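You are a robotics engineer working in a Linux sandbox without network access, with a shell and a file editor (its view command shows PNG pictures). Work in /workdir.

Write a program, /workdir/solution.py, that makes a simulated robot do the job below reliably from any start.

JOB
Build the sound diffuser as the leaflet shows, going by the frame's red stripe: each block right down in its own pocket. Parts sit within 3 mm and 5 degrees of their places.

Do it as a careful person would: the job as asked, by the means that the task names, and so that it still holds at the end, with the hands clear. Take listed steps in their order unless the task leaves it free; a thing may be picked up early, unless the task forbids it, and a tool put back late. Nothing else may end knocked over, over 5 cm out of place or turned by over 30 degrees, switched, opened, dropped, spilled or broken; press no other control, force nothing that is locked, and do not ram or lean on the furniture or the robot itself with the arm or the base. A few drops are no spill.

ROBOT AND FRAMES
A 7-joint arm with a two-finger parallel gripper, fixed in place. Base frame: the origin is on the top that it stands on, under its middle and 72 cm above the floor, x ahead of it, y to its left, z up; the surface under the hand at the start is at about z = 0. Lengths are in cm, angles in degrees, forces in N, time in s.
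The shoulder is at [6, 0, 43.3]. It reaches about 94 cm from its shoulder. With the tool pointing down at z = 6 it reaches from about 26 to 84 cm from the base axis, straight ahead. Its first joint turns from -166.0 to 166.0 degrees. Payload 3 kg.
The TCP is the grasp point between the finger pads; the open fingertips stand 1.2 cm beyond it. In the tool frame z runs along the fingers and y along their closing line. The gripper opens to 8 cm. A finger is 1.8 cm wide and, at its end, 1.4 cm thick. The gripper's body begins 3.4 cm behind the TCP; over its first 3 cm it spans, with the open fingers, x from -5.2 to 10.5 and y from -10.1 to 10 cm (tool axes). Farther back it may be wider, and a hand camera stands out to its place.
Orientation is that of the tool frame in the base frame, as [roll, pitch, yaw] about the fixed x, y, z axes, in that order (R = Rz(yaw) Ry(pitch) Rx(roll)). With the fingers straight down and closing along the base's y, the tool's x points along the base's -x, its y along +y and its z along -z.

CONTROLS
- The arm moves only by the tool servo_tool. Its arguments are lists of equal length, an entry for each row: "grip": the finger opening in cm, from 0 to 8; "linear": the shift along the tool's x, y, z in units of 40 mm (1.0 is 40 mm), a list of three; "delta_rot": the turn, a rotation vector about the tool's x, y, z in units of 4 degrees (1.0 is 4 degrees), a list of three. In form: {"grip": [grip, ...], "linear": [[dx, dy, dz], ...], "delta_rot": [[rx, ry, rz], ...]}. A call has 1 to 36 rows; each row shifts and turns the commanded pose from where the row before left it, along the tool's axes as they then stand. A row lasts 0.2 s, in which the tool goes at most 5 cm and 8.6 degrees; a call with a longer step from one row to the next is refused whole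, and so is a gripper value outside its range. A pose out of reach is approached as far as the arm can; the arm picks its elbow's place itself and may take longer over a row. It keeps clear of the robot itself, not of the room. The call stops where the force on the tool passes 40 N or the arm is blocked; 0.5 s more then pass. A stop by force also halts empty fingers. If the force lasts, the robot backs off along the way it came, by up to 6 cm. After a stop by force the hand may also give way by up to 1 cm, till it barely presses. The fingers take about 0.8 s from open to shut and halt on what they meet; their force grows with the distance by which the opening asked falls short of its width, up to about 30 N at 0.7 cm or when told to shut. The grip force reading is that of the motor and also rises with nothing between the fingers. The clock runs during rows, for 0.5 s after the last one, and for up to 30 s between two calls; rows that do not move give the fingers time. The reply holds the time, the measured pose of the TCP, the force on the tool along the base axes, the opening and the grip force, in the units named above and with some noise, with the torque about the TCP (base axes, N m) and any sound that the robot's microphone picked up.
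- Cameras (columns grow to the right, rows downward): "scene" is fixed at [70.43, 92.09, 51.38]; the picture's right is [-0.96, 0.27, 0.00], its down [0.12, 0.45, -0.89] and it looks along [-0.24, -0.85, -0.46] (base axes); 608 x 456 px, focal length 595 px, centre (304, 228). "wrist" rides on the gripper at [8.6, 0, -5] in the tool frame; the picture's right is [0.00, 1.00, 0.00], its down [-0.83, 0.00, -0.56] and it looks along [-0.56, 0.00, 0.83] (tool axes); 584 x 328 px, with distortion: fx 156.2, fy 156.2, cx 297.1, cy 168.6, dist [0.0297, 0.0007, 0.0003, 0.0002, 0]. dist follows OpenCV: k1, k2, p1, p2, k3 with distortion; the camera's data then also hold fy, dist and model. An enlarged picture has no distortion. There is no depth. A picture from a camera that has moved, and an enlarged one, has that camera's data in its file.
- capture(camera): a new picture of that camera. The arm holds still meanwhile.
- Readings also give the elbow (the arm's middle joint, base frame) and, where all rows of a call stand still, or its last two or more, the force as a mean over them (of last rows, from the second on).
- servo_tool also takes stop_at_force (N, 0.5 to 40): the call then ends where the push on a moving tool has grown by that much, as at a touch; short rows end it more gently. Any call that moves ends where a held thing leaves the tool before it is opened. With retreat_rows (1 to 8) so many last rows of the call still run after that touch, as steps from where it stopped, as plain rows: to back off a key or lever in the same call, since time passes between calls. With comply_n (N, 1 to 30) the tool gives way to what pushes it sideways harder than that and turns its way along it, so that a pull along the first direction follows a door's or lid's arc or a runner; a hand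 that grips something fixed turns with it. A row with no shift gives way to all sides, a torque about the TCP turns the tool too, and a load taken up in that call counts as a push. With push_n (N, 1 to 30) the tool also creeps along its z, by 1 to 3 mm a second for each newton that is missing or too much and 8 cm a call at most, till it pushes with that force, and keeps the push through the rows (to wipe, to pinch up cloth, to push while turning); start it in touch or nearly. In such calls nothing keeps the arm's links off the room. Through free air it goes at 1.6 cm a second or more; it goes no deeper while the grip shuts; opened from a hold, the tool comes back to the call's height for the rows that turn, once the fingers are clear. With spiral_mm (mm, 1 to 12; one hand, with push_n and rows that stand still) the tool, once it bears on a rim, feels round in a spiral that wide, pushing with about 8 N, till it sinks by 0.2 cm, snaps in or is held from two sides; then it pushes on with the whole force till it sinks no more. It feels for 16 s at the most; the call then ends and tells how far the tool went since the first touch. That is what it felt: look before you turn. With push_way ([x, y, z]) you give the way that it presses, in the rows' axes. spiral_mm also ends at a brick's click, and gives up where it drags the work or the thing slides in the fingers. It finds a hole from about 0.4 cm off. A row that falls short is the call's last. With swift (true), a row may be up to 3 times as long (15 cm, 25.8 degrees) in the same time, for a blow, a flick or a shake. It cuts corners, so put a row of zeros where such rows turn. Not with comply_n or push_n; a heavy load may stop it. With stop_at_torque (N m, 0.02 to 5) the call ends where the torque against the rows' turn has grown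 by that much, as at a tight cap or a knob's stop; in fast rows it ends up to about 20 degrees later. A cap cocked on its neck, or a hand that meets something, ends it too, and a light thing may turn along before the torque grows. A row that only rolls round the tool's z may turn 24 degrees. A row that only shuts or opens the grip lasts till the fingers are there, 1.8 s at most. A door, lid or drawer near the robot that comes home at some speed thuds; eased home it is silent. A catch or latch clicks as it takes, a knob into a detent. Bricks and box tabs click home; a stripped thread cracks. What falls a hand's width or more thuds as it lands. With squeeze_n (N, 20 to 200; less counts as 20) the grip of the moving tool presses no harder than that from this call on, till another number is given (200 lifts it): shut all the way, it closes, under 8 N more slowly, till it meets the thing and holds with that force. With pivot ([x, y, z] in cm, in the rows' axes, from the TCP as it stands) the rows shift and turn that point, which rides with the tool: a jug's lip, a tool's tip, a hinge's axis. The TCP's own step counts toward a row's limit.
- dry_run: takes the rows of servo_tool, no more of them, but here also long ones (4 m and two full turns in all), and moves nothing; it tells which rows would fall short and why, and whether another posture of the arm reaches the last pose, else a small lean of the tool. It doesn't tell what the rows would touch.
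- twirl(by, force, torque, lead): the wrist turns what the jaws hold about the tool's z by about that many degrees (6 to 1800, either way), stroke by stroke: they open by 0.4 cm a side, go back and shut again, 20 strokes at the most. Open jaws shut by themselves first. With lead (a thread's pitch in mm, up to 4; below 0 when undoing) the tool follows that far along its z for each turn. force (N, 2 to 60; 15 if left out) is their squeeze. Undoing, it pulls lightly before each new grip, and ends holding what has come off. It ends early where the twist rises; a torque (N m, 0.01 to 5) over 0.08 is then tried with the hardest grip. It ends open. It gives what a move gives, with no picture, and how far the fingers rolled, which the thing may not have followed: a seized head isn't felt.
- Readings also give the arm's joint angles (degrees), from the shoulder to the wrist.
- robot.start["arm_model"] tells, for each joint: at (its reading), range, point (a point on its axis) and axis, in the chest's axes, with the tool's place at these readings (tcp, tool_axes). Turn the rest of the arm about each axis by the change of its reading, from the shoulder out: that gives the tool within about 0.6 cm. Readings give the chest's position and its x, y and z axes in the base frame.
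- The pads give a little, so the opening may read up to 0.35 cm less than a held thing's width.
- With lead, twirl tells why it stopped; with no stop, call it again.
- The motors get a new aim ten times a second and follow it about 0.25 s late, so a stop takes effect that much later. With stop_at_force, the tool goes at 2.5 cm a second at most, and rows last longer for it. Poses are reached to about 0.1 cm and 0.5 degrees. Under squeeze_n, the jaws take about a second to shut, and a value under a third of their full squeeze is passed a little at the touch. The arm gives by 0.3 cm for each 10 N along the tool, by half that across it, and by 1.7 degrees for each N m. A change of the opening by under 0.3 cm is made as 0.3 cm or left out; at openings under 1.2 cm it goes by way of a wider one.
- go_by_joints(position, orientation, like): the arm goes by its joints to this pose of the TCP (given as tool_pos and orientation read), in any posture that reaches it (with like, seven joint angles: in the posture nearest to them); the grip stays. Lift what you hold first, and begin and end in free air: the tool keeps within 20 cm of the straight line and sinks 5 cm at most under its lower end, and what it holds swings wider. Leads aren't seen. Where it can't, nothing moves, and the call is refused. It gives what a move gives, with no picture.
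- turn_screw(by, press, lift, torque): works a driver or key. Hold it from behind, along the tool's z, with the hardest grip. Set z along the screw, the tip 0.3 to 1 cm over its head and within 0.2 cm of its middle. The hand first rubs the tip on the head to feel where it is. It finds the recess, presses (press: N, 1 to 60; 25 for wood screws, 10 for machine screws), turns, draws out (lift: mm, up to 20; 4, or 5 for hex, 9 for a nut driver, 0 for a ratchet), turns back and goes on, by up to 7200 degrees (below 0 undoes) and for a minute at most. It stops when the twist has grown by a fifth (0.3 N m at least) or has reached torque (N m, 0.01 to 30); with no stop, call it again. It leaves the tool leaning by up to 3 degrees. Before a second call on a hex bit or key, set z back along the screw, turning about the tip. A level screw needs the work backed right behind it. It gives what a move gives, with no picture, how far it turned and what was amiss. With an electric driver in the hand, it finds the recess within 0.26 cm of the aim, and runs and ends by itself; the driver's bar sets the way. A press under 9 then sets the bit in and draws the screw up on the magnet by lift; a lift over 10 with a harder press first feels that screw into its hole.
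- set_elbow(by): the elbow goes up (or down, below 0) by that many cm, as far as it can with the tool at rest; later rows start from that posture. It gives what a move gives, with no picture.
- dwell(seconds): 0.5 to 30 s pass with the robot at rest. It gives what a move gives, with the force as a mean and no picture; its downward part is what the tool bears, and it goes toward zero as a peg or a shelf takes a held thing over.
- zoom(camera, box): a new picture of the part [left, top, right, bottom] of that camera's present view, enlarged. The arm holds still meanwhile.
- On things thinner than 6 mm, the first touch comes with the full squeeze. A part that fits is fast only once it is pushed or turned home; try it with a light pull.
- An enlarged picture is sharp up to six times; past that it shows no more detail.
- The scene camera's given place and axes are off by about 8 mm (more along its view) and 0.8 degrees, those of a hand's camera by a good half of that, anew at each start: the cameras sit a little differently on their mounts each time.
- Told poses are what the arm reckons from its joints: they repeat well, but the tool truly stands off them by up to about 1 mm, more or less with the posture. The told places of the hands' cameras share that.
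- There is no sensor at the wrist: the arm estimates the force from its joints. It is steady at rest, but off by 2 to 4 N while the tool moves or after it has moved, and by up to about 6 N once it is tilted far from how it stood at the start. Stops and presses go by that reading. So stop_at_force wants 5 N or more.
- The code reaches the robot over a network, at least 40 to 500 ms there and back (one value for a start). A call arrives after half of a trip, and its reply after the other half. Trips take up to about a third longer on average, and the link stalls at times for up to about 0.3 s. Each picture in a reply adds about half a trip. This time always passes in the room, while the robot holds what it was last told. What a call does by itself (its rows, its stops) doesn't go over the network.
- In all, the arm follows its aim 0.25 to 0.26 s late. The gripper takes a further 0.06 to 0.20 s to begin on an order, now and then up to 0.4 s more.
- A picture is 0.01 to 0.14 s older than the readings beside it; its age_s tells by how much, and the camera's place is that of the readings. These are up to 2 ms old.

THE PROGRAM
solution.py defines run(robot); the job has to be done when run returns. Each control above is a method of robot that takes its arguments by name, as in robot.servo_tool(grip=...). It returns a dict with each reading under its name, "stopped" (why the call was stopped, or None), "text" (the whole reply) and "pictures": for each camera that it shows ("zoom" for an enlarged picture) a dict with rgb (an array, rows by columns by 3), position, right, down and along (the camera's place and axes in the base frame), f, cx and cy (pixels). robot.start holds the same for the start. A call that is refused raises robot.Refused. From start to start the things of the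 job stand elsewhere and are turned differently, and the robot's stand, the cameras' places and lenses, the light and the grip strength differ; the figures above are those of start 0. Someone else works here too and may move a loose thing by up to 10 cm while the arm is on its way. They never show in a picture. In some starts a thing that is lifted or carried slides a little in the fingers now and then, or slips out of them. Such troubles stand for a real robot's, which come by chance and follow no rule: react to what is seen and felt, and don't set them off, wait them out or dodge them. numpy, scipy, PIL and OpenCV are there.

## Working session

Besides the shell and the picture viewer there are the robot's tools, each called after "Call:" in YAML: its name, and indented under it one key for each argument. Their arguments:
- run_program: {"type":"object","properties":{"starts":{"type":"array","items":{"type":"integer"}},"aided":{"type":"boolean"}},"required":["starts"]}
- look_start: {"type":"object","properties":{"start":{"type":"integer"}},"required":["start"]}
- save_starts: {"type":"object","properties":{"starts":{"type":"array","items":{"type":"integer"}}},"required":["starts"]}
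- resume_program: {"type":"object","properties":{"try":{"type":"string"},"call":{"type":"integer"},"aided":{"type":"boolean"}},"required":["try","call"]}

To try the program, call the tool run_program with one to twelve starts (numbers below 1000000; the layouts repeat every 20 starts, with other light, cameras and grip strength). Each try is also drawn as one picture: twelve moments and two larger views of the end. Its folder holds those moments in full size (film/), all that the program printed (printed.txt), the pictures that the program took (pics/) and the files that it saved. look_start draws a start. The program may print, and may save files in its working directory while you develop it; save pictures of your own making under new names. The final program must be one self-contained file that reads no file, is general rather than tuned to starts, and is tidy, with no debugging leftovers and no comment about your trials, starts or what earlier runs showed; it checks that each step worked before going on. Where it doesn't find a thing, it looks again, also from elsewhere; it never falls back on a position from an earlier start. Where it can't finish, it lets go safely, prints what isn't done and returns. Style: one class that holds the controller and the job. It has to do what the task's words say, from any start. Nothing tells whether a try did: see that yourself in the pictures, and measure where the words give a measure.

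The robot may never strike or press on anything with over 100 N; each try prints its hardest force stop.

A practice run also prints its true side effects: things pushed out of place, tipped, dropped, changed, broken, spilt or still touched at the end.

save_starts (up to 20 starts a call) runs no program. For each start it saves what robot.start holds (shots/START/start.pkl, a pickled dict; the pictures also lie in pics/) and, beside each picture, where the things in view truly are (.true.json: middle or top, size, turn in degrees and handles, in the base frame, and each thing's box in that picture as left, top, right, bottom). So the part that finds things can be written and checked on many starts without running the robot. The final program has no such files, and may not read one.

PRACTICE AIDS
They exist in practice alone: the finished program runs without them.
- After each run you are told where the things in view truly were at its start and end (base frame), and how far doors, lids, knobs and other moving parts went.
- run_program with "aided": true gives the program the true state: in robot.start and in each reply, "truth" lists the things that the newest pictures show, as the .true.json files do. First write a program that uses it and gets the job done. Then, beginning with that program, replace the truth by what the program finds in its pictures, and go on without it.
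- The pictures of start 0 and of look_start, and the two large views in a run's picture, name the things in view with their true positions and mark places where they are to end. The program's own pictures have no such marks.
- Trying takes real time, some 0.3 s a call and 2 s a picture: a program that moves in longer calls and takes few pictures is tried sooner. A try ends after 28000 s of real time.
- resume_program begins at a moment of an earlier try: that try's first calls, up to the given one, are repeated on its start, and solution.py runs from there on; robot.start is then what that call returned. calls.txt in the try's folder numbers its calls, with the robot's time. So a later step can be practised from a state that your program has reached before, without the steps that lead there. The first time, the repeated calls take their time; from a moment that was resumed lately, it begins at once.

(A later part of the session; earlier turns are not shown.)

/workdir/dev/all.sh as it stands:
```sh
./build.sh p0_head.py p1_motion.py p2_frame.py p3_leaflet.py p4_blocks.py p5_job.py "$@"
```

```bash
cd /workdir/dev; cat p4_blocks.py; sed -n 320,337p p0_head.py; sed -n 1,25p p1_motion.py
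```

```text
    # ------------------------------------------------------------------ the blocks

    def colours(self, view):
        """For each pixel, how likely it is to show each kind of block."""
        if view.colours is None:
            rgb = cv2.GaussianBlur(view.rgb, (0, 0), 0.8)
            tints = np.float32(tint(rgb / self.white))
            glare = np.clip(1.03 * self.white.min(), 225, 248)
            tints[rgb[..., :2].min(-1) > glare] = SHADES["cream"][1]
            distances = []
            for shades in SHADES.values():
                shades = np.float32(shades)
                distances.append(((shades ** 2).sum(1) - 2 * tints @ shades.T).min(-1))
            distances = np.dstack(distances)
            odds = np.exp((distances.min(-1, keepdims=True) - distances) / 0.008)
            view.colours = odds[..., :len(KINDS)] / odds.sum(-1, keepdims=True)
        return view.colours

    def silhouette(self, view, box, half):
        mask = np.zeros(view.rgb.shape[:2], np.uint8)
        pixels = self.project(view, place(box, box_corners(half)))
        if pixels.min() > -1e4:
            cv2.fillConvexPoly(mask, cv2.convexHull(np.int32(np.clip(pixels, -3e3, 3e3).round())), 1)
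        return mask > 0

    def evidence(self, view, known):
        """For each pixel and kind: 1 for that kind, -1 against, 0 where a known thing may hide it."""
        colours = self.colours(view)
        evidence = 2 * colours - 1 + 0.6 * (colours.sum(-1, keepdims=True) - colours)
        for block in known:
            box = view.tool @ block.in_hand if block is self.held else block.pose
            own = colours[..., KINDS.index(block.kind)] > 0.2
            evidence[self.silhouette(view, box, block.half + 0.15) & own] = 0
        for poses, halves in (self.finger_boxes(view.opening), boxes(HAND[:1])):
            for box, half in zip(view.tool @ poses, halves):
                evidence[self.silhouette(view, box, half) & (colours.sum(-1) < 0.5)] = 0
        return [np.ascontiguousarray(layer) for layer in np.moveaxis(evidence, -1, 0)]

    def outline_scores(self, kind, poses, views, evidences, band=0.3):
        """For each pose of a block, how well its outline parts its colour from the rest (up to 1),
        and how much of that outline could be judged (1 for each whole view)."""
        half = block_half(kind)
        along, first, second = BLOCK_EDGES
        points = ((first + second)[:, None] + along[:, None] * np.array([[-0.7], [0], [0.7]])) * half
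        shift = band * (first + second)[:, None]
        probes = place(poses, np.array([points - shift, points + shift]).reshape(-1, 3))
        sunk = abs(place(inv(self.frame), probes[:, :36])) < (*FRAME_HALF, FRAME_TOP + band)
        sunk = sunk.all(-1).reshape(-1, 12, 3)
        total, count = np.zeros((2, len(poses)))
        for view, evidence in zip(views, evidences):
            eye = np.einsum("ni,nij->nj", self.camera(view)[:3, 3] - poses[:, :3, 3], poses[:, :3, :3])
            on_outline = (eye @ first.T > abs(first) @ half) != (eye @ second.T > abs(second) @ half)
            values = sample(evidence[KINDS.index(kind)], self.project(view, probes)).reshape(-1, 2, 12, 3)
            inner, outer = values[:, 0], values[:, 1]
            judged = on_outline[..., None] & ~sunk & (inner != 0)
            total += (judged * (inner - np.where(outer == 0, -0.5, outer)) / 2).sum((1, 2))
            count += judged.sum((1, 2))
        return total / (count + 2), count / 16

    def search_pose(self, kind, poses, views, evidences, steps):
        """Improves the best of the poses by random steps along and about their own axes."""
        for spread in (1.0, 0.8, 0.6, 0.45, 0.3, 0.2, 0.13, 0.08, 0.0):
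            scores, shown = self.outline_scores(kind, poses, views, evidences, 0.25 + 0.45 * spread)
            scores *= np.minimum(shown / max(0.6 * shown.max(), 0.1), 1)
            elite = poses[np.argsort(-scores)[:20]]
            trials = np.repeat(elite, 10, axis=0)
            step = spread * self.random.normal(size=(len(trials), 6)) * steps
            poses = np.concatenate([elite, trials @ pose(step[:, :3], turn(step[:, 3:]))])
        return poses[0], scores.max()

    def block_edge_finder(self, block):
        """A measure for align() that finds the block's outline and the edges between its faces."""
        things = self.standing_boxes(but=block) + self.fixtures()[1:2]

        def measure(view, box, reach):
            along, first, second = (np.repeat(part, 8, axis=0) for part in BLOCK_EDGES)
            points = (first + second + along * np.tile(np.linspace(-0.8, 0.8, 8), 12)[:, None]) * block.half
            eye = place(inv(box), self.camera(view)[None, :3, 3])[0] - points
            facing = np.array([(unit(eye) * normal).sum(1) for normal in (first, second)])
            inner = facing.min(0) > 0
            share = np.where(inner, 0.5, abs(facing[0]) > abs(facing[1]))[:, None]
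            points -= BEVEL * (share * first + (1 - share) * second)
            keep = np.where(inner, facing.min(0) > 0.2, facing.max(0) > 0)
            keep &= self.in_sight(view, place(box, points), things, margin=0.15)
            if not keep.any():
                return np.zeros((0, 3)), np.zeros((0, 2)), np.zeros((0, 2)), np.zeros(0)
            points, inner = points[keep], inner[keep, None]
            middle, normal, steps, pixels = self.cross_edges(
                view, place(box, points), along[keep] @ box[:3, :3].T, (first + second)[keep] @ box[:3, :3].T, reach)
            profile = np.exp(sample(view.log, pixels, np.nan).mean(2))
            change = np.nan_to_num((profile[:, :-2] - profile[:, 2:]) / profile.mean(1, keepdims=True))
            change = norm(2 * change - 1.5 * change.mean(-1, keepdims=True), axis=-1)
            own = self.colours(view)[..., KINDS.index(block.kind)]
            width = 0.5 * min(steps[-1], 5) + 1
            before, after = (sample(own, pixels[:, 1:-1, 1] + side * width * normal[:, None]) for side in (-1, 1))
            fitting = np.where(inner, before * after, before * (1.2 - after))
            offset, strength = self.strongest(change * cv2.blur(fitting, (3, 1)), steps[1:-1])
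            return points, middle + normal * offset[:, None], normal, (strength > 0.02) * 1.0

        return measure

    def refine(self, block, views, loose=0.5, sinking=0.5):
        """Fits the block's pose to its edges. One that stands or lies flat stays so."""
        upward = abs(block.pose[2, :3])
        flat = upward.max() > 0.9999
        leeway = (*(loose + (sinking - loose) * upward ** 2), *(np.maximum(8 * upward, 1e-3) if flat else (6, 6, 6)))
        block.pose, agreement, _ = self.align(block.pose, self.block_edge_finder(block), views, leeway,
                                              (0.6, 0.45, 0.3, 0.2, 0.15))
        return agreement

    def guess_poses(self, kind, seed, views, evidences):
        """Seated, standing, lying and leaning poses that explain the colour round the seed, with their scores."""
        guesses = []
        seats = self.frame @ pose([centre + (0, 0, HEIGHTS[kind] / 2) for centre in POCKETS.values()])
        seats = seats[norm(seats[:, :2, 3] - seed[:2], axis=1) < PITCH]
        if len(seats):
            scores = self.outline_scores(kind, seats, views, evidences, band=0.4)[0]
            guesses.append((seats[scores.argmax()], scores.max() + 0.15 * (scores.max() > 0.5)))
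        for count, tilt, steps, handicap in ((300, 0, (0.8, 0.8, 0.5, 0, 0, 18), 0.0),
                                             (600, 90, (0.5, 0.8, 0.8, 18, 0, 0), 0.03),
                                             (2000, None, (0.7, 0.7, 0.7, 15, 15, 15), 0.08)):
            if any(score > 0.78 for _, score in guesses):
                break
            if tilt is None:
                rotations = Rotation.random(count, random_state=self.random).as_matrix()
            else:
                rotations = turn_about(2, self.random.uniform(0, 180, count)) @ turn_about(1, tilt)
            positions = seed + 1.3 * self.random.normal(size=(count, 3))
            resting = self.frame[2, 3] - TRAY_DEPTH + abs(rotations[:, 2]) @ block_half(kind)
            positions[:, 2] = np.where(np.arange(count) % 3, resting, np.maximum(positions[:, 2], resting))
            found, score = self.search_pose(kind, pose(positions, rotations), views, evidences, steps)
            guesses.append((found, score - handicap))
        return guesses

    def oddness(self, block):
        """How unlikely the block's pose is: inside something, afloat, or tilted with nothing to lean on."""
        foot = lowest(block.pose, block.half)
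        things = self.standing_boxes() + self.fixtures()
        room = self.gaps((block.pose[None, None], block.half[None]), things)[0]
        propped = any(gap < 0.6 and highest(*thing) > foot + 0.65 for gap, thing in zip(room, things))
        height = foot - self.frame[2, 3] + TABLE_DEPTH
        if room[:len(self.blocks) + 2].min() < -1.2 or height < -0.6:
            return np.inf
        return 0.2 * (not propped and abs(block.pose[2, :3]).max() < 0.99) + 0.2 * (min(room.min(), height) > 0.5)

    def block_at(self, kind, seed, views, evidences):
        """The block that best fits both the colour and the edges round the seed, if there is one."""
        best, best_merit = None, 0.7
        for guess, score in self.guess_poses(kind, seed, views, evidences):
            if score > 0.45:
                block = Block(kind, guess, block_half(kind))
                agreement = self.refine(block, views)
                merit = score + 0.4 * agreement - self.oddness(block)
                if DEBUG and (self.parking is not None or merit < 1): print("  guess", kind, round(score, 2), block.pose[:3, 3].round(2), lean_of(block.pose).round(), round(agreement, 2), round(merit, 2))
                if agreement > 0.4 and merit > best_merit:
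                    best, best_merit = block, merit
        return best

    def discover(self, views):
        """Adds the blocks that the views show and that are not known yet."""
        axes = np.arange(8.0, 100), np.arange(-60.0, 75), self.frame[2, 3] - TABLE_DEPTH + np.arange(0.7, 13)
        voxels = np.stack(np.meshgrid(*axes, indexing="ij"), -1)
        pixels = [self.project(view, voxels) for view in views]
        untried = np.ones((len(KINDS),) + voxels.shape[:3])
        untried *= (abs(place(inv(self.leaflet[0]), voxels)) > self.leaflet[1] + 1).any(-1)
        evidences = None
        for _ in range(60):
            lacking = [self.lacking(kind) > 0 for kind in KINDS]
            if not any(lacking):
                return
            if evidences is None:
                evidences = [self.evidence(view, self.blocks) for view in views]
                values = np.array([[sample(layer, at) for layer in evidence] for evidence, at in zip(evidences, pixels)])
                votes = uniform_filter(values.sum(0) / (np.maximum((values != 0).sum(0), 2) + 0.5), (1, 3, 3, 2))
            votes *= untried * np.reshape(lacking, (-1, 1, 1, 1))
            layer, *at = np.unravel_index(votes.argmax(), votes.shape)
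            if votes.max() < 0.3:
                return
            kind, seed = KINDS[layer], voxels[tuple(at)]
            untried[layer] *= norm(voxels - seed, axis=-1) > 2.5
            showing = [index for index in range(len(views)) if values[(index, layer, *at)] != 0]
            if len(showing) < 2:
                continue
            block = self.block_at(kind, seed, [views[i] for i in showing], [evidences[i] for i in showing])
            if block:
                if DEBUG and self.parking is not None: print("  found", kind, block.pose[:3, 3].round(2), lean_of(block.pose).round())
                self.check_seat(block)
                self.blocks.append(block)
                evidences = None

    def lacking(self, kind):
        """How many blocks of the kind are still to be found."""
        return list(self.plan.values()).count(kind) - sum(block.kind == kind for block in self.blocks)

    def seat(self, pocket):
        """The pose of the block that belongs in the pocket, when it is right down in it."""
        return self.frame @ pose(POCKETS[pocket] + (0, 0, HEIGHTS[self.plan[pocket]] / 2))

    def check_seat(self, block):
        """Notes the pocket that the block belongs in and is right down in, if there is one."""
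        block.pocket = None
        for pocket, kind in self.plan.items():
            seat = self.seat(pocket)
            off = place(inv(seat), block.pose[None, :3, 3])[0]
            if kind == block.kind and norm(off[:2]) < 0.6 and off[2] < 0.4 and lean_of(block.pose) < 5:
                block.pocket, block.pose = pocket, seat

    def forget(self, block):
        self.blocks = [other for other in self.blocks if other is not block]

    def is_there(self, block, views):
        """Whether the views show the block in its place; None if they show too little of it."""
        others = [other for other in self.blocks if other is not block]
        evidences = [self.evidence(view, others) for view in views]
        nudges = pose(flat_grid(*[(-0.2, 0, 0.2)] * 2).reshape(-1, 3))
        scores, shown = self.outline_scores(block.kind, nudges @ block.pose, views, evidences, band=0.4)
        if DEBUG and scores.max() < 0.5 and shown.min() > 0.45: print("  there?", block.kind, block.pose[:3, 3].round(1), scores.max().round(2), shown.max().round(2))
        return bool(scores.max() > 0.42) if shown.min() > 0.45 else None

    def clear_views(self, block, views):
        """Those of the views in which the block is near and little hidden."""
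        things = self.standing_boxes(but=block) + [self.leaflet]
        corners = place(block.pose, box_corners(0.8 * block.half))
        return [view for view in views if self.in_sight(view, corners, things).sum() >= 4
                and norm(self.camera(view)[:3, 3] - block.pose[:3, 3]) < 40]

    def review(self, views):
        """Forgets the blocks that the views show to be gone, and fits the others anew. Gives the gone ones."""
        gone = []
        for block in self.blocks:
            clear = self.clear_views(block, views)
            if self.is_there(block, clear) is False:
                if DEBUG: print("  gone", block.kind, block.pose[:3, 3].round(1))
                self.forget(block)
                gone.append(block)
            elif len(clear) > 1:
                before = block.pose
                if self.refine(block, clear) < 0.6:
                    block.pose = before
                if DEBUG and norm(block.pose - before) > 0.4: print("  refit", block.kind, block.pose[:3, 3].round(1), (block.pose - before)[:3, 3].round(2))
                self.check_seat(block)
        return gone

    def views_of(self, spot, count=3):
        """Pictures of the spot's surroundings from several sides."""
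        views = []
        for _ in range(count):
            tool = self.viewpoint(spot, 26, [self.camera(view)[:3, 3] for view in views])
            if tool is not None and self.travel(tool):
                views.append(self.look(spot + box_corners((15, 15, 3))))
        return views

    def survey(self, first=None):
        """Looks at the given spot, then ever farther round it or the frame, until all blocks are known."""
        spots = list(place(self.frame, np.array([(x, y, 0.0) for x, y in SWEEP])))
        if first is not None:
            spots = [first, *sorted(spots, key=lambda spot: norm(spot - first))]
        views = []
        for _ in range(len(SWEEP) + 5):
            new = self.views_of(np.append(spots.pop(0)[:2], self.frame[2, 3] + 1))
            gone = self.review(new)
            views = views[-6:] + new
            if len(views) > 1:
                self.discover(views)
            spots[:0] = [block.pose[:3, 3] for block in gone if self.lacking(block.kind)][:1]
            if not spots or not any(self.lacking(kind) for kind in KINDS):
                return

    def __init__(self, robot):
        self.robot = robot
        self.reading = robot.start
        self.opening = 8.0
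        self.mount_error = np.eye(4)
        self.reading_error = np.zeros(3)
        self.white = np.ones(3)
        self.frame = None
        self.leaflet = None
        self.plan = {}
        self.blocks = []
        self.held = None
        self.parking = None
        self.blocked = []
        self.rechecked = []
        self.random = np.random.default_rng(0)

    # ------------------------------------------------------------------ moving

    @property
    def tool(self):
        rotation = Rotation.from_euler("xyz", self.reading["orientation"], degrees=True)
        return pose(self.reading["tool_pos"] + self.reading_error, rotation.as_matrix())

    def downward(self):
        """Straight down, in the tool's axes."""
        return (-self.tool[2, :3]).tolist()

    def follow(self, poses, **options):
        """Moves the tool through the poses. Tells why it was stopped, if it was."""
        poses = np.concatenate([self.tool[None], poses])
        shifts = (inv(poses[:-1]) @ poses[1:])[:, :3, 3] / 4
        turns = turn_between(poses[:-1], poses[1:]) / 4
        for first in range(0, len(shifts), 36):
            rows = slice(first, first + 36)
            self.reading = self.robot.servo_tool(
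                grip=[self.opening] * len(shifts[rows]), linear=shifts[rows].tolist(),
                delta_rot=turns[rows].tolist(), **options)
            if self.reading["stopped"]:
                return self.reading["stopped"]
        return None
```

```bash
cd /workdir/dev; cat p5_job.py; cat rec.py build.sh
```

```text
    # ------------------------------------------------------------------ choosing a move

    def find_parking(self):
        """Finds places where blocks can wait: bare ones before the frame, and where blocks stand now."""
        spots = place(self.frame, flat_grid(np.arange(-34, 35, 2.0), np.arange(-25, -16, 2.0), -TABLE_DEPTH))
        spots = spots[abs(norm(spots[..., :2], axis=-1) - 57) < 18]
        patches = spots[:, None] + flat_grid(*[np.linspace(-4, 4, 17)] * 2).reshape(-1, 3) @ self.frame[:3, :3].T
        plain, marked = np.zeros((2, len(spots)), bool)
        for part in np.array_split(spots[np.argsort(spots @ self.frame[:3, 0])], 3):
            for view in self.views_of(part.mean(0), count=1):
                tints = np.float32(tint(cv2.GaussianBlur(view.rgb, (0, 0), 2) / self.white))
                rough = abs(tints[..., 2] - cv2.GaussianBlur(tints[..., 2], (0, 0), 6)) > 0.03
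                odd = np.float32(rough | (abs(tints[..., :2]).max(-1) > 0.2))
                seen = self.in_sight(view, patches, self.standing_boxes(), margin=0.8).all(1)
                even = sample(odd, self.project(view, patches)).mean(1) < 0.01
                plain, marked = plain | seen & even, marked | seen & ~even
        feet = [block.pose[:3, 3] - (0, 0, block.half[2]) for block in self.blocks if lean_of(block.pose) < 1]
        self.parking = np.array([*spots[plain & ~marked], *(foot for foot in feet if norm(foot[:2]) < 75)])
        if DEBUG: print("  parking", len(spots), plain.sum(), len(self.parking))

    def parking_poses(self, block, tilt=0.0, avoid=()):
        """Poses to set the block down in, with the given tilt, at the best few free places."""
        taken = [box[:2, 3] for box, _ in self.standing_boxes()] + [self.frame[:2, 3]]
        before_frame = place(inv(self.frame), self.parking)[:, 1]
        merit = -0.15 * abs(before_frame + 17) - 0.1 * abs(norm(self.parking[:, :2], axis=1) - 56)
        for other in avoid:
            merit += 0.5 * np.minimum(norm(self.parking - other.pose[:3, 3], axis=1), 20)
        spots = []
        for _ in range(3):
            apart = norm(np.array(taken)[:, None] - self.parking[:, :2], axis=-1).min(0, initial=10)
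            if (apart > 6.5).any():
                spots.append(self.parking[np.where(apart > 6.5, apart + merit, -np.inf).argmax()])
                taken.append(spots[-1][:2])
        rotations = self.frame[:3, :3] @ turn_about(2, np.arange(0, 360, 45.0)) @ turn_about(1, tilt)
        poses = pose(np.reshape(spots, (-1, 1, 3)), rotations).reshape(-1, 4, 4)
        return raised(poses, abs(poses[:, 2, :3]) @ block.half)

    def rate_poses(self, tools, block, opening, floor):
        """What it costs to come down to each tool pose with the block, and which blocks are in the way."""
        others = [other for other in self.blocks if other is not block]
        costs, in_way = np.full(tools.shape[:-2], np.inf), np.zeros(tools.shape[:-2] + (len(others),), bool)
        able = reachable(tools) & (tools[..., 2, 2] < -0.45)
        tools, floor = tools[able], np.broadcast_to(floor, able.shape)[able]
        poses, halves = self.hand_boxes(tools, opening)
        things = self.fixtures() + self.standing_boxes(but=block)
        lifts = [(kept_off_shoulder(raised(tools, height)) - tools)[:, :3, 3] for height in (0, 3.5, 6.5)]
        fingers, hand = (np.min([self.gaps((pose(lift[:, None]) @ poses[:, part], halves[part]), things, limit=1.5)
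                                 for lift in lifts], axis=0) for part in (slice(4), slice(4, None)))
        room = np.minimum(fingers, hand - 0.3)
        fixed = len(things) - len(others)
        drift = abs((lifts[1] * tools[:, :3, 1])[:, :2].sum(1))
        free = (room[:, :fixed].min(1) > 0.1) & (lowest(poses, halves).min(1) > floor + 0.75) & (drift < 0.35)
        in_way[able] = room[:, fixed:] < 0.1
        span, bend, roll = posture(tools)
        strain = (np.maximum(span - SPAN_MAX + 1.5, 0) + np.maximum(SPAN_MIN + 1 - span, 0)) / 2
        strain += np.maximum(abs(roll + 45) - 110, 0) / 50 + np.maximum(5 - bend, 0) / 20
        tightness = np.maximum(0.8 - np.where(room < 0.1, 1, room)[:, fixed:].min(1, initial=1), 0)
        costs[able] = np.where(free, lean_of(tools) / 40 + strain + tightness, np.inf)
        return costs, in_way

    def troubles(self, block, staying):
        """The other blocks, and what it costs to take each of them out of the way."""
        others = [other for other in self.blocks if other is not block]
        return others, [1e3 if other in staying else 12 if other.pocket else 6 for other in others]

    def best_move(self, block, targets, target_costs, staying, precise):
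        """The cheapest way to take the block to one of the target poses, with the blocks in its way."""
        others, trouble = self.troubles(block, staying)
        holds, share = grips(block.kind, turning=lean_of(block.pose) > 15)
        alike = block.pose @ SYMMETRIES
        picks, puts = alike[:, None] @ holds, targets[:, None] @ holds
        pick_costs, pick_in_way = self.rate_poses(picks, block, OPEN, lowest(block.pose, block.half))
        put_costs, put_in_way = self.rate_poses(puts, block, SIDE + 0.6, lowest(targets, block.half)[:, None])
        put_in_way |= self.gaps((raised(targets, 1.0)[:, None], block.half[None]),
                                self.standing_boxes(but=block))[:, None] < 0.1
        pick_costs += self.mishaps(picks)
        if precise:
            camera_dip = np.degrees(np.arcsin(puts[..., 2, 0]))
            put_costs += (np.maximum(-camera_dip - 8, 0) / 5) ** 2 + (np.maximum(camera_dip - 15, 0) / 10) ** 2
        # A block is laid down only so that it can be stood up by the next move.
        standing_up = np.where(abs(lean_of(puts) - 53) < 10, put_costs + put_in_way @ trouble, 20).min(1)
        target_costs = target_costs + np.where(lean_of(targets) > 85, standing_up, 0)
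        in_way = pick_in_way[:, None] | put_in_way
        costs = (pick_costs[:, None] + put_costs + target_costs[:, None] + 2 * (1 - share) + in_way @ trouble
                 + abs(posture(picks)[2][:, None] - posture(puts)[2]) / 300)
        if costs.min() >= 1e3:
            return None
        which, target, hold = at = np.unravel_index(costs.argmin(), costs.shape)
        return SimpleNamespace(block=block, start=alike[which], hold=holds[hold], target=targets[target],
                               cost=costs[at], pocket=None, in_way=[others[i] for i in np.nonzero(in_way[at])[0]])

    def move_to_pocket(self, block, staying):
        pockets = [pocket for pocket in self.empty_pockets() if self.plan[pocket] == block.kind]
        seats = np.array([self.seat(pocket) for pocket in pockets])
        move = self.best_move(block, (seats[:, None] @ QUARTER_TURNS).reshape(-1, 4, 4), 0, staying, precise=True)
        if move:
            move.pocket = pockets[norm(seats[:, :3, 3] - move.target[:3, 3], axis=1).argmin()]
        return move

    def move_to_parking(self, block, staying):
        """A block that lies is stood up, or let go so that it falls upright, or at least laid anew."""
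        tilt_costs = {0.0: 5 + 200 * (block.parkings > 0)}
        if lean_of(block.pose) > 15:
            tipping = np.degrees(np.arctan2(SIDE, HEIGHTS[block.kind]))
            tilt_costs = {0.0: 5, 0.35 * tipping: 8, 0.7 * tipping: 10, 90.0: 11 + 10 * block.parkings}
        targets = [self.parking_poses(block, tilt, staying) for tilt in tilt_costs]
        costs = np.add.outer(list(tilt_costs.values()), np.arange(len(targets[0])) // 8 * 0.3).ravel()
        move = self.best_move(block, np.concatenate(targets), costs, staying, precise=False) if len(costs) else None
        return move or self.move_by_drag(block, staying)

    def move_by_drag(self, block, staying):
        """A drag by its top, with the fingers shut, that brings a block to where they can grip it."""
        others, trouble = self.troubles(block, staying)
        floor = lowest(block.pose, block.half)
        top = block.pose[:3, 3] + (0, 0, 1 / (abs(block.pose[2, :3]) / block.half).max())
        heading, lean, ahead = np.array(list(product(range(0, 360, 20), (-45, -25, 0, 25, 45, 60), (-0.6, 0.9)))).T
        tips = hand_pose(top, heading, lean) @ pose(np.outer(np.sign(lean), (0.9, 0, 0)) - (0, 0, 1.2))
        holds = grips(block.kind, turning=True)[0]
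        best = None
        for angle, length in product(range(0, 360, 45), (4.0, 8.0, 12.0)):
            way = (self.frame[:3, :3] @ turn_about(2, angle))[:, 0]
            slide = pose(np.outer(np.arange(0, length + 1, 2), way))
            path, tools = slide @ block.pose, pose(np.outer(ahead, way)) @ tips
            room = self.gaps((raised(path, 0.3)[:, None], block.half[None]),
                             self.standing_boxes(but=block) + self.fixtures())
            hit = room.min(0) < np.minimum(room[0], 0) - 0.2
            if hit[len(others):].any():
                continue
            costs, in_way = self.rate_poses(slide @ tools[:, None], block, 0.0, floor)
            in_way = in_way.any(1) | hit[:len(others)]
            grip_costs, grip_in_way = self.rate_poses((path[-1] @ SYMMETRIES)[:, None] @ holds, block, OPEN, floor)
            costs = (20 + costs.max(1) + in_way @ trouble + 2 * ahead + length / 3 + self.mishaps(tools)
                     + min((grip_costs + grip_in_way @ trouble).min(), 100)
                     + norm(path[-1, :2, 3] - self.frame[:2, 3]) / 3)
            index = costs.argmin()
            if costs[index] < (best.cost if best else 1e3):
                best = SimpleNamespace(block=block, start=tools[index], hold=None, target=path[-1], cost=costs[index],
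                                       pocket=None, in_way=[others[i] for i in np.nonzero(in_way[index])[0]])
        return best

    def mishaps(self, tools):
        """The added cost of tool poses that are like those from which a move went wrong."""
        return sum(3 * ((norm(tools[..., :3, 3] - tool[:3, 3], axis=-1) < 1.5)
                        & (norm(turn_between(tools, tool), axis=-1) < 25)) for tool in self.blocked)

    def free_move(self, options, staying=()):
        """The best move of the options, or one that clears its way. An option is a planner and a block."""
        staying = list(staying)
        while True:
            moves = [planner(block, staying) for planner, block in options]
            move = min(filter(None, moves), key=lambda move: move.cost, default=None)
            if move is None or not move.in_way:
                return move
            clearing = self.free_move([(self.move_to_parking, other) for other in move.in_way], staying + [move.block])
            if clearing:
                move.block.urgent |= clearing.block.pocket is not None
                return clearing
            staying += move.in_way

    def next_move(self, kind):
        """The move that best gets a block of the kind nearer to its pocket.

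        Strays on the frame go first, and so do blocks for whose sake a pocket was emptied.
        """
        loose = [block for block in self.blocks if block.pocket is None]
        strays = [block for block in loose if block.urgent
                  or (abs(place(inv(self.frame), block.pose[None, :3, 3])[0, :2]) < FRAME_HALF + 1).all()]
        for blocks in (strays, [block for block in loose if block.kind == kind]):
            move = self.free_move([(self.move_to_parking, block) for block in blocks]
                                  + [(self.move_to_pocket, block) for block in blocks if block.kind == kind])
            if move:
                return move
        return None

    # ------------------------------------------------------------------ making a move

    def hover_over(self, tool, height):
        """The pose straight above the tool pose in which the hand is higher than the given height."""
        poses, halves = self.hand_boxes(tool[None], OPEN)
        return kept_off_shoulder(raised(tool, max(height - lowest(poses, halves).min(), 0)))

    def rise(self):
        self.follow(kept_off_shoulder(line(self.tool, self.hover_over(self.tool, BLOCK_TOPS + 2.5), step=2.0)))

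    def look_for(self, *blocks):
        """Finds the blocks anew, first where they were last known to be."""
        for block in blocks:
            self.forget(block)
        self.survey(blocks[0].pose[:3, 3])

    def holding(self):
        return abs(self.reading["width"] - SIDE) < 0.4

    def take(self, move):
        """Looks at the block once more and takes it. Tells whether it is in the hand."""
        block = move.block
        self.opening = OPEN
        height = max(highest(block.pose, block.half) + 3, BLOCK_TOPS + 2)
        if not self.travel(self.hover_over(move.start @ move.hold, height)):
            self.blocked.append(move.start @ move.hold)
            return False
        view = self.look()
        block.pose = move.start
        agreement = self.refine(block, [view], loose=0.4, sinking=0.04)
        doubted = [other for other in self.blocks if other.pocket is None
                   and norm(other.pose[:2, 3] - block.pose[:2, 3]) < 16
                   and (other is block and agreement < 0.45
                        or self.is_there(other, self.clear_views(other, [view])) is False)
                   and all(norm(other.pose[:3, 3] - spot) > 0.6 for spot in self.rechecked)]
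        if DEBUG: print("  refined", (block.pose[:3, 3] - move.start[:3, 3]).round(2), round(agreement, 2), [(b.kind, b.pose[:3, 3].round(1)) for b in doubted])
        if doubted:
            self.rechecked += [other.pose[:3, 3] for other in doubted]
            self.look_for(*doubted)
            return False
        grasp = block.pose @ move.hold
        self.follow(kept_off_shoulder(line(self.tool, self.hover_over(grasp, self.tool[2, 3] - 2), step=1.0)))
        stopped = self.feel_to(grasp)
        if DEBUG: print("  down", stopped, (self.tool[:3, 3] - grasp[:3, 3]).round(2), turn_between(grasp, self.tool).round(1))
        if norm(self.tool[:3, 3] - grasp[:3, 3]) < 0.4:
            self.set_fingers(0)
            if self.holding():
                block.in_hand = centred(inv(self.tool) @ block.pose)
                block.pocket, block.urgent, self.held, self.rechecked = None, False, block, []
                return True
        self.blocked.append(grasp)
        self.set_fingers(OPEN)
        self.rise()
        self.look_for(block)
        return False

    def measure_hold(self, view):
        """Finds how the block sits in the fingers now, as it may have slid. Tells whether that could be seen."""
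        block = self.held
        expected = view.tool @ block.in_hand
        evidences = [self.evidence(view, [other for other in self.blocks if other is not block])]
        guesses = [*raised(expected, -np.array([0.0, 0.5, 1.0, 1.7])),
                   self.search_pose(block.kind, expected[None].repeat(20, 0), [view], evidences,
                                    (0.35, 0, 0.5, 0, 5, 0))[0]]
        best = 0.25
        for guess in guesses:
            fitted, agreement, _ = self.align(guess, self.block_edge_finder(block), [view],
                                              (0.25, 0.1, 0.3, 1, 3, 1), (0.45, 0.3, 0.2, 0.12, 0.08))
            merit = agreement - norm((fitted - expected)[:3, 3]) / 8 - norm(turn_between(expected, fitted)) / 80
            if merit > best + 0.08:
                best, block.in_hand = merit, inv(view.tool) @ fitted
        if DEBUG: print("  in hand", (inv(expected) @ view.tool @ block.in_hand)[:3, 3].round(2), turn_between(expected, view.tool @ block.in_hand).round(1), np.round([best, best], 2))
        return best > 0.25

    def aim(self, move):
        """Carries the block over its target and looks. Gives the tool pose that sets it down."""
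        block = self.held
        near = [highest(box, half) for box, half in self.standing_boxes() if norm(box[:2, 3] - move.target[:2, 3]) < 12]
        clear = max(near + [self.frame[2, 3] + FRAME_TOP]) + 2.0 - lowest(move.target, block.half)
        for _ in range(3):
            goal = move.target @ inv(block.in_hand)
            if not self.travel(raised(goal, clear)) or not self.holding():
                return None
            view = self.look(place(self.tool @ block.in_hand, box_corners(block.half + 0.8)))
            if not self.measure_hold(view) and move.pocket:
                return None
            if move.pocket:
                frame, agreement, _ = self.align(self.frame, self.measure_frame, [self.look(self.frame_outline(1))],
                                                     (0.1, 0.1, 1e-3, 1e-3, 1e-3, 0.4), (0.4, 0.25, 0.15, 0.12))
                if DEBUG: print("  frame", frame[:2, 3].round(2), np.degrees(np.arctan2(frame[1, 0], frame[0, 0])).round(2), round(agreement, 2))
                if agreement > 0.5:
                    move.target, self.frame = frame @ inv(self.frame) @ move.target, frame
            new_goal = move.target @ inv(block.in_hand)
            if not reachable(new_goal) or self.gaps(self.hand_boxes(new_goal[None], SIDE + 0.4),
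                                                    self.fixtures() + self.standing_boxes()).min() < -0.1:
                if DEBUG: print("  no room for the hand")
                return None
            if norm(turn_between(goal, new_goal)) < 4 and norm(goal[:3, 3] - new_goal[:3, 3]) < 0.8:
                break
        return new_goal

    def insert(self, move):
        """Lowers the block into its pocket, feeling round if it meets the rim. Tells whether it went right down."""
        for _ in range(2):
            goal = self.aim(move)
            if goal is None:
                return False
            if not self.feel_to(raised(goal, self.tool[2, 3] - goal[2, 3] - 0.8), raised(goal, FRAME_TOP + 0.8)):
                self.feel_to(raised(goal, FRAME_TOP + 0.3), raised(goal, -1.0), step=0.2)
            if DEBUG: print("  insert", (self.tool[:3, 3] - goal[:3, 3]).round(2), self.reading["ft_force"], self.reading["ft_torque"], bool(self.reading["stopped"]))
            if self.holding() and 0.25 < self.tool[2, 3] - goal[2, 3] < FRAME_TOP + 0.4:
                self.follow([self.tool] * 10, push_n=10, push_way=self.downward(), spiral_mm=3)
                if DEBUG: print("  spiral", (self.tool[:3, 3] - goal[:3, 3]).round(2), (inv(goal) @ self.tool)[:3, 3].round(2), self.reading["stopped"])
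            if not self.holding():
                return False
            if self.tool[2, 3] - goal[2, 3] < 0.3:
                return True
        return False

    def park(self, move):
        """Sets the block down on the table. Tells whether the table was felt."""
        goal = self.aim(move)
        if goal is None or self.follow(line(self.tool, raised(goal, 2.0), step=1.0)):
            return False
        touched = self.feel_to(raised(goal, -2.0), force=6, step=0.2)
        if DEBUG: print("  park", touched, (self.tool[:3, 3] - goal[:3, 3]).round(2), self.reading["ft_force"])
        if not touched:
            self.parking = self.parking[norm(self.parking[:, :2] - move.target[:2, 3], axis=1) > 6]
        return touched and self.holding()

    def let_go(self):
        block, self.held = self.held, None
        block.pose = self.tool @ block.in_hand
        self.set_fingers(SIDE + 0.7)
        self.rise()

    def put_aside(self):
        """Sets the held block down anywhere safe, however it sits in the fingers."""
        block = self.held
        for _ in range(3):
            if not self.holding():
                return
            targets = np.concatenate([self.parking_poses(block, tilt) for tilt in (0.0, 90.0)])
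            targets = (targets[:, None] @ SYMMETRIES).reshape(-1, 4, 4)
            tools = targets @ inv(block.in_hand)
            costs, in_way = self.rate_poses(tools, block, SIDE + 0.6, lowest(targets, block.half))
            costs += np.where(in_way.any(1), np.inf, lean_of(targets) / 30 + self.mishaps(tools))
            costs += abs(posture(tools)[2] - posture(self.tool)[2]) / 300
            if not np.isfinite(costs).any():
                break
            self.blocked.append(tools[costs.argmin()])
            if self.park(SimpleNamespace(target=targets[costs.argmin()], pocket=None)):
                return
        for target in self.parking_poses(block)[::8]:
            if not self.holding() or self.travel(pose((target - self.tool)[:3, 3] * (1, 1, 0)) @ self.tool):
                break
        if self.holding():
            height = lowest(self.tool @ block.in_hand, block.half) - self.frame[2, 3] + TABLE_DEPTH
            self.feel_to(raised(self.tool, -height - 0.5), force=6, step=0.3)

    def drag(self, move):
        """Comes down on the block with the fingers shut, and slides it along under a light press."""
        self.blocked.append(move.start)
        self.opening = 0.0
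        if (self.travel(self.hover_over(move.start, BLOCK_TOPS + 2))
                and self.feel_to(raised(move.start, 1.0), raised(move.start, -0.8), force=5, step=0.3)
                and abs(self.tool[2, 3] - move.start[2, 3]) < 1.0):
            shift = move.target[:3, 3] - move.block.pose[:3, 3]
            self.follow(line(self.tool, pose(shift) @ self.tool, step=0.5), push_n=8, push_way=self.downward())
            move.block.pose = move.target
        self.rise()
        self.look_for(move.block)

    def make_move(self, move):
        """Takes a block to its pocket or to a parking place, and checks where it ended."""
        block = move.block
        if move.hold is None:
            if DEBUG: print(self.reading["time_s"], "move by drag", block.kind, block.pose[:3, 3].round(1), move.target[:3, 3].round(1), move.cost.round(1))
            self.drag(move)
            return
        if DEBUG: print(self.reading["time_s"], "move", block.kind, block.pose[:3, 3].round(1), "to", move.pocket or move.target[:3, 3].round(1), "lean", np.degrees(np.arcsin([(move.start @ move.hold)[2, 0], (move.target @ move.hold)[2, 0]])).round(), "cost", move.cost.round(1))
        if not self.take(move):
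            return
        done = self.insert(move) if move.pocket else self.park(move)
        if not done:
            self.put_aside()
        self.let_go()
        if done and not 5 < lean_of(move.target) < 85:
            block.pose, block.parkings = move.target, 0 if move.pocket else block.parkings + 1
            view = self.look(place(block.pose, box_corners(block.half + 3)))
            agreement = self.refine(block, [view], *((0.06, 0.6) if move.pocket else (0.4, 0.15)))
            if DEBUG: print("  left", (block.pose[:3, 3] - move.target[:3, 3]).round(2), round(agreement, 2))
            self.check_seat(block)
            if agreement > 0.35 and block.pocket == move.pocket and self.is_there(block, [view]) is not False:
                return
        self.look_for(block)

    # ------------------------------------------------------------------ the job

    def empty_pockets(self):
        filled = [block.pocket for block in self.blocks]
        return [pocket for pocket in self.plan if pocket not in filled]

    def build(self):
        """Follows the leaflet's steps, lowest blocks first, and checks the whole at the end."""
        first_view = self.find_frame()
        self.read_leaflet()
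        self.calibrate([first_view])
        self.survey()
        self.find_parking()
        searches = dict.fromkeys(KINDS, 0)
        for _ in range(MOST_MOVES):
            if not self.empty_pockets():
                self.survey(self.frame[:3, 3])
                if not self.empty_pockets():
                    return
            for kind in sorted({self.plan[pocket] for pocket in self.empty_pockets()}, key=KINDS.index):
                move = self.next_move(kind)
                if move:
                    self.make_move(move)
                    break
                if searches[kind] < 2:
                    searches[kind] += 1
                    self.blocks = [block for block in self.blocks if block.pocket]
                    self.survey()
                    break
            else:
                raise Unfinished("the last blocks cannot be found or reached")
        raise Unfinished("too many moves went wrong")

    def run(self):
        try:
            self.build()
            print("The diffuser is built.")
        except (Unfinished, self.robot.Refused) as trouble:
            if self.held:
                self.put_aside()
                self.let_go()
            empty = [f"{self.plan[pocket]} in row {pocket[0] + 1}, column {pocket[1] + 1}"
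                     for pocket in self.empty_pockets()]
            print(f"Not finished: {trouble}. Not in place: {'; '.join(empty) or 'all blocks'}.")


def run(robot):
    DiffuserBuilder(robot).run()


class _Recorder:
    def __init__(self, robot):
        self._r, self.start, self.Refused, self.log = robot, robot.start, robot.Refused, []

    def __getattr__(self, name):
        def call(**kw):
            try:
                r = getattr(self._r, name)(**kw)
            except self._r.Refused as e:
                self.log.append((name, kw, str(e)))
                raise
            s = dict(r)
            s["pictures"] = {c: dict(p, rgb=cv2.imencode(".png", np.ascontiguousarray(p["rgb"]))[1]) for c, p in r.get("pictures", {}).items()}
            self.log.append((name, kw, s))
            if r.get("stopped") and "changed by as much" not in r["stopped"] or "sound" in r.get("text", ""):
                print("  !!", len(self.log), name, r.get("stopped"), [l for l in r["text"].splitlines() if "sound" in l], r.get("tool_pos"), r.get("joint angles"))
            return r
        return call


_run = run


def run(robot):
    import pickle, sys
    keep, sys.stdout = sys.stdout, open('debug.txt', 'w')
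    rec = _Recorder(robot)
    try:
        _run(rec)
    finally:
        pickle.dump((robot.start, rec.log), open("log.pkl", "wb"))
        sys.stdout.close()
        sys.stdout = keep
        lines = open("debug.txt").read().splitlines()
        print(sum(" move " in l for l in lines), "moves,", sum("left the tool" in l for l in lines), "slips,", sum("  insert" in l for l in lines), "inserts;", lines[-1][:300])
#!/bin/bash
# usage: build.sh part...   (joins the parts into solution.py)
cd /workdir/dev
python - "$@" <<'PY'
import sys
open('/workdir/solution.py','w').write("\n".join(open(p).read() for p in sys.argv[1:]))
PY
```

```bash
cd /workdir/dev; cat test_drop.py | head -120; ./all.sh rec.py; time python test_drop.py 0 2 0.0 v 2>&1 | tail -80
```

```text
from common import *
import time,copy,os
if not os.path.exists('/tmp/j0.pkl'):
    j0,V=prepared(3); pickle.dump((j0.frame,j0.leaflet,j0.plan),open('/tmp/j0.pkl','wb'))
F,L,PLAN=pickle.load(open('/tmp/j0.pkl','rb'))
def fresh(s):
    j=DiffuserBuilder(SimpleNamespace(start={})); sh=-3.54 if s%20 in (0,1,9,15) else 0
    j.frame=pose((sh,sh,0))@F; j.leaflet=(pose((sh,sh,0))@L[0],L[1]); j.plan=PLAN
    j.blocks=[Block(k,truth_pose(k,p,a),block_half(k)) for k,p,a in truth(s)]
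    spots = place(j.frame, flat_grid(np.arange(-34, 35, 2.0), np.arange(-25, -16, 2.0), -TABLE_DEPTH)); j.parking=np.array([*spots[abs(norm(spots[..., :2], axis=-1) - 57) < 18],*[b.pose[:3,3]-(0,0,b.half[2]) for b in j.blocks if lean_of(b.pose)<1 and norm(b.pose[:2,3])<75]])
    return j
def gap(j,b,P): return j.gaps((P[None,None],b.half[None]),j.standing_boxes(but=b)+j.fixtures()).min()
def drop(j,b,at,rng,spread=5):
    for _ in range(300):
        R=turn_about(2,rng.uniform(0,360))@turn_about(1,90*(rng.random()<{'cream':.35,'orange':.7,'teal':.8,'brown':.85}[b.kind]))
        xy=at[:2]+rng.normal(size=2)*spread; loc=place(inv(j.frame),np.array([[*xy,0]]))[0]
        z=3.12 if (abs(loc[:2])<FRAME_HALF).all() else 1.22 if -11.3<loc[1]<20.6 and abs(loc[0])<38 else 0
        P=pose((*xy,z+abs(R[2])@b.half),R)
        if gap(j,b,P)>0 and loc[1]>-35 and loc[0]>-42: break
    if rng.random()<.6:   # slide up to a neighbour
        near=min((o for o in j.blocks if o is not b),key=lambda o:norm(o.pose[:2,3]-P[:2,3]))
        d=unit((near.pose[:3,3]-P[:3,3])*(1,1,0))
        if norm(near.pose[:2,3]-P[:2,3])<9 and z<3:
            while gap(j,b,pose(.1*d)@P)>0 and norm(near.pose[:2,3]-P[:2,3])>1: P=pose(.1*d)@P
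    b.pose,b.pocket,b.parkings,b.urgent=P,None,0,False
def apply(j,m):
    b=m.block
    if m.hold is None: b.pose=m.target; j.blocked.append(m.start); return
    b.urgent=False; b.pose=m.target; b.pocket=m.pocket; l=lean_of(m.target)
    if 5<l<85:
        x=m.target[:3,1]; b.pose=pose((*m.target[:2,3],b.half[2]),np.column_stack([np.cross(x,(0,0,1)),x,(0,0,1)]))
    b.parkings=0 if m.pocket or 5<l<85 else b.parkings+1
def name(m):
    if m.hold is None: return f'PUSH{m.block.kind[0]}{m.block.pose[:2,3].round()}{m.target[:2,3].round()}:{m.cost:.0f}'
    a,b=m.start@m.hold,m.target@m.hold
    return f"{m.block.kind[0]}({m.block.pose[0,3]:.0f},{m.block.pose[1,3]:.0f}){'L' if lean_of(m.block.pose)>45 else ''}{'>' if m.pocket else 'P'}{lean_of(m.target):.0f}|{np.degrees(np.arcsin(a[2,0])):.0f}/{np.degrees(np.arcsin(b[2,0])):.0f}:{m.cost:.1f}"
if __name__=='__main__':
  for seed in range(int(sys.argv[1]),int(sys.argv[2])):
    rng=np.random.default_rng(seed); j=fresh(seed%20); t=time.time(); out=[]; drops=0; p=float(sys.argv[3])
    for n in range(70):
        kinds=[k for k in KINDS if k in map(j.plan.get,j.empty_pockets())]
        if not kinds: break
        m=j.next_move(kinds[0])
        if m is None:
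            out.append('STUCK'); pickle.dump(j.__dict__,open(f'/tmp/stuck{seed}.pkl','wb')); break
        out.append(name(m))
        if rng.random()<p and drops<8 and m.hold is not None:
            drops+=1; out[-1]+='!'; u=rng.random()**3
            at=m.block.pose[:3,3]*(1-u)+u*m.target[:3,3]; drop(j,m.block,at,rng)
            near=[o for o in j.blocks if o is not m.block and not o.pocket and o.kind!='cream' and norm(o.pose[:2,3]-at[:2])<7]
            if near and rng.random()<.3: o=near[rng.integers(len(near))]; drop(j,o,o.pose[:3,3],rng,4); out[-1]+='!'
        else: apply(j,m)
    print(seed,len(out),'drops',drops,round(time.time()-t),'s',sum('PUSH' in o for o in out),'pushes',' '.join(out if len(sys.argv)>4 else out[-6:] if kinds else []),flush=True)
0 27 drops 0 16 s 0 pushes t(41,3)P0|-10/-10:5.6 c(36,8)>0|0/-0:1.9 o(36,-2)P0|10/10:6.3 c(31,3)>0|20/20:2.3 t(46,-2)P0|-10/-10:5.5 c(41,-6)>0|20/20:2.6 b(66,29)P0|0/-0:5.1 c(71,24)>0|20/20:2.9 b(76,38)P0|10/10:6.6 c(71,33)>0|10/10:1.7 o(61,33)>0|0/-0:0.1 o(77,28)>0|0/-0:0.4 o(26,-2)>0|30/30:4.8 b(43,41)P0|10/10:205.5 o(53,39)>0|-0/-0:1.3 o(31,-6)P0|45/45:7.8 o(43,41)>0|-0/-0:1.2 t(76,19)>0|0/-0:0.0 t(46,32)>0|-0/-0:0.0 t(66,38)>0|0/0:0.3 t(39,25)>0|0/-0:0.4 t(81,33)P0|-20/-20:6.4 t(46,32)>0|-0/-0:1.2 b(54,49)>0|-0/-0:0.1 b(71,43)>0|0/-0:0.3 b(29,27)>0|10/10:0.6 b(34,-14)>0|10/10:0.6
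1 26 drops 0 16 s 0 pushes t(41,3)P0|-10/-10:5.6 c(36,8)>0|0/-0:1.9 o(36,-2)P0|10/10:6.3 c(31,3)>0|20/20:2.3 b(36,-11)P0|10/10:5.6 c(41,-6)>0|-10/-10:3.0 t(76,19)P0|0/-0:5.1 b(66,29)P0|0/-0:5.1 c(71,24)>0|0/-0:0.8 b(76,38)P0|10/10:6.8 c(71,33)>0|10/10:2.0 o(76,29)>0|0/-0:0.1 o(61,33)>0|0/-0:0.2 o(53,39)>0|-0/-0:0.9 o(31,-6)>0|10/10:2.3 o(26,-2)>0|30/30:5.0 t(43,41)>0|-0/-0:0.0 t(46,32)>0|0/-0:0.1 t(66,38)>0|0/-0:0.1 t(46,-2)>0|0/-0:0.4 t(81,33)P0|-20/-20:6.4 t(46,32)>0|-0/-0:1.2 b(54,49)>0|-0/-0:0.1 b(39,25)>0|-0/0:0.2 b(71,43)>0|0/-0:0.3 b(29,27)>0|10/10:0.5
real	0m32.435s
user	0m31.328s
sys	0m1.298s
```

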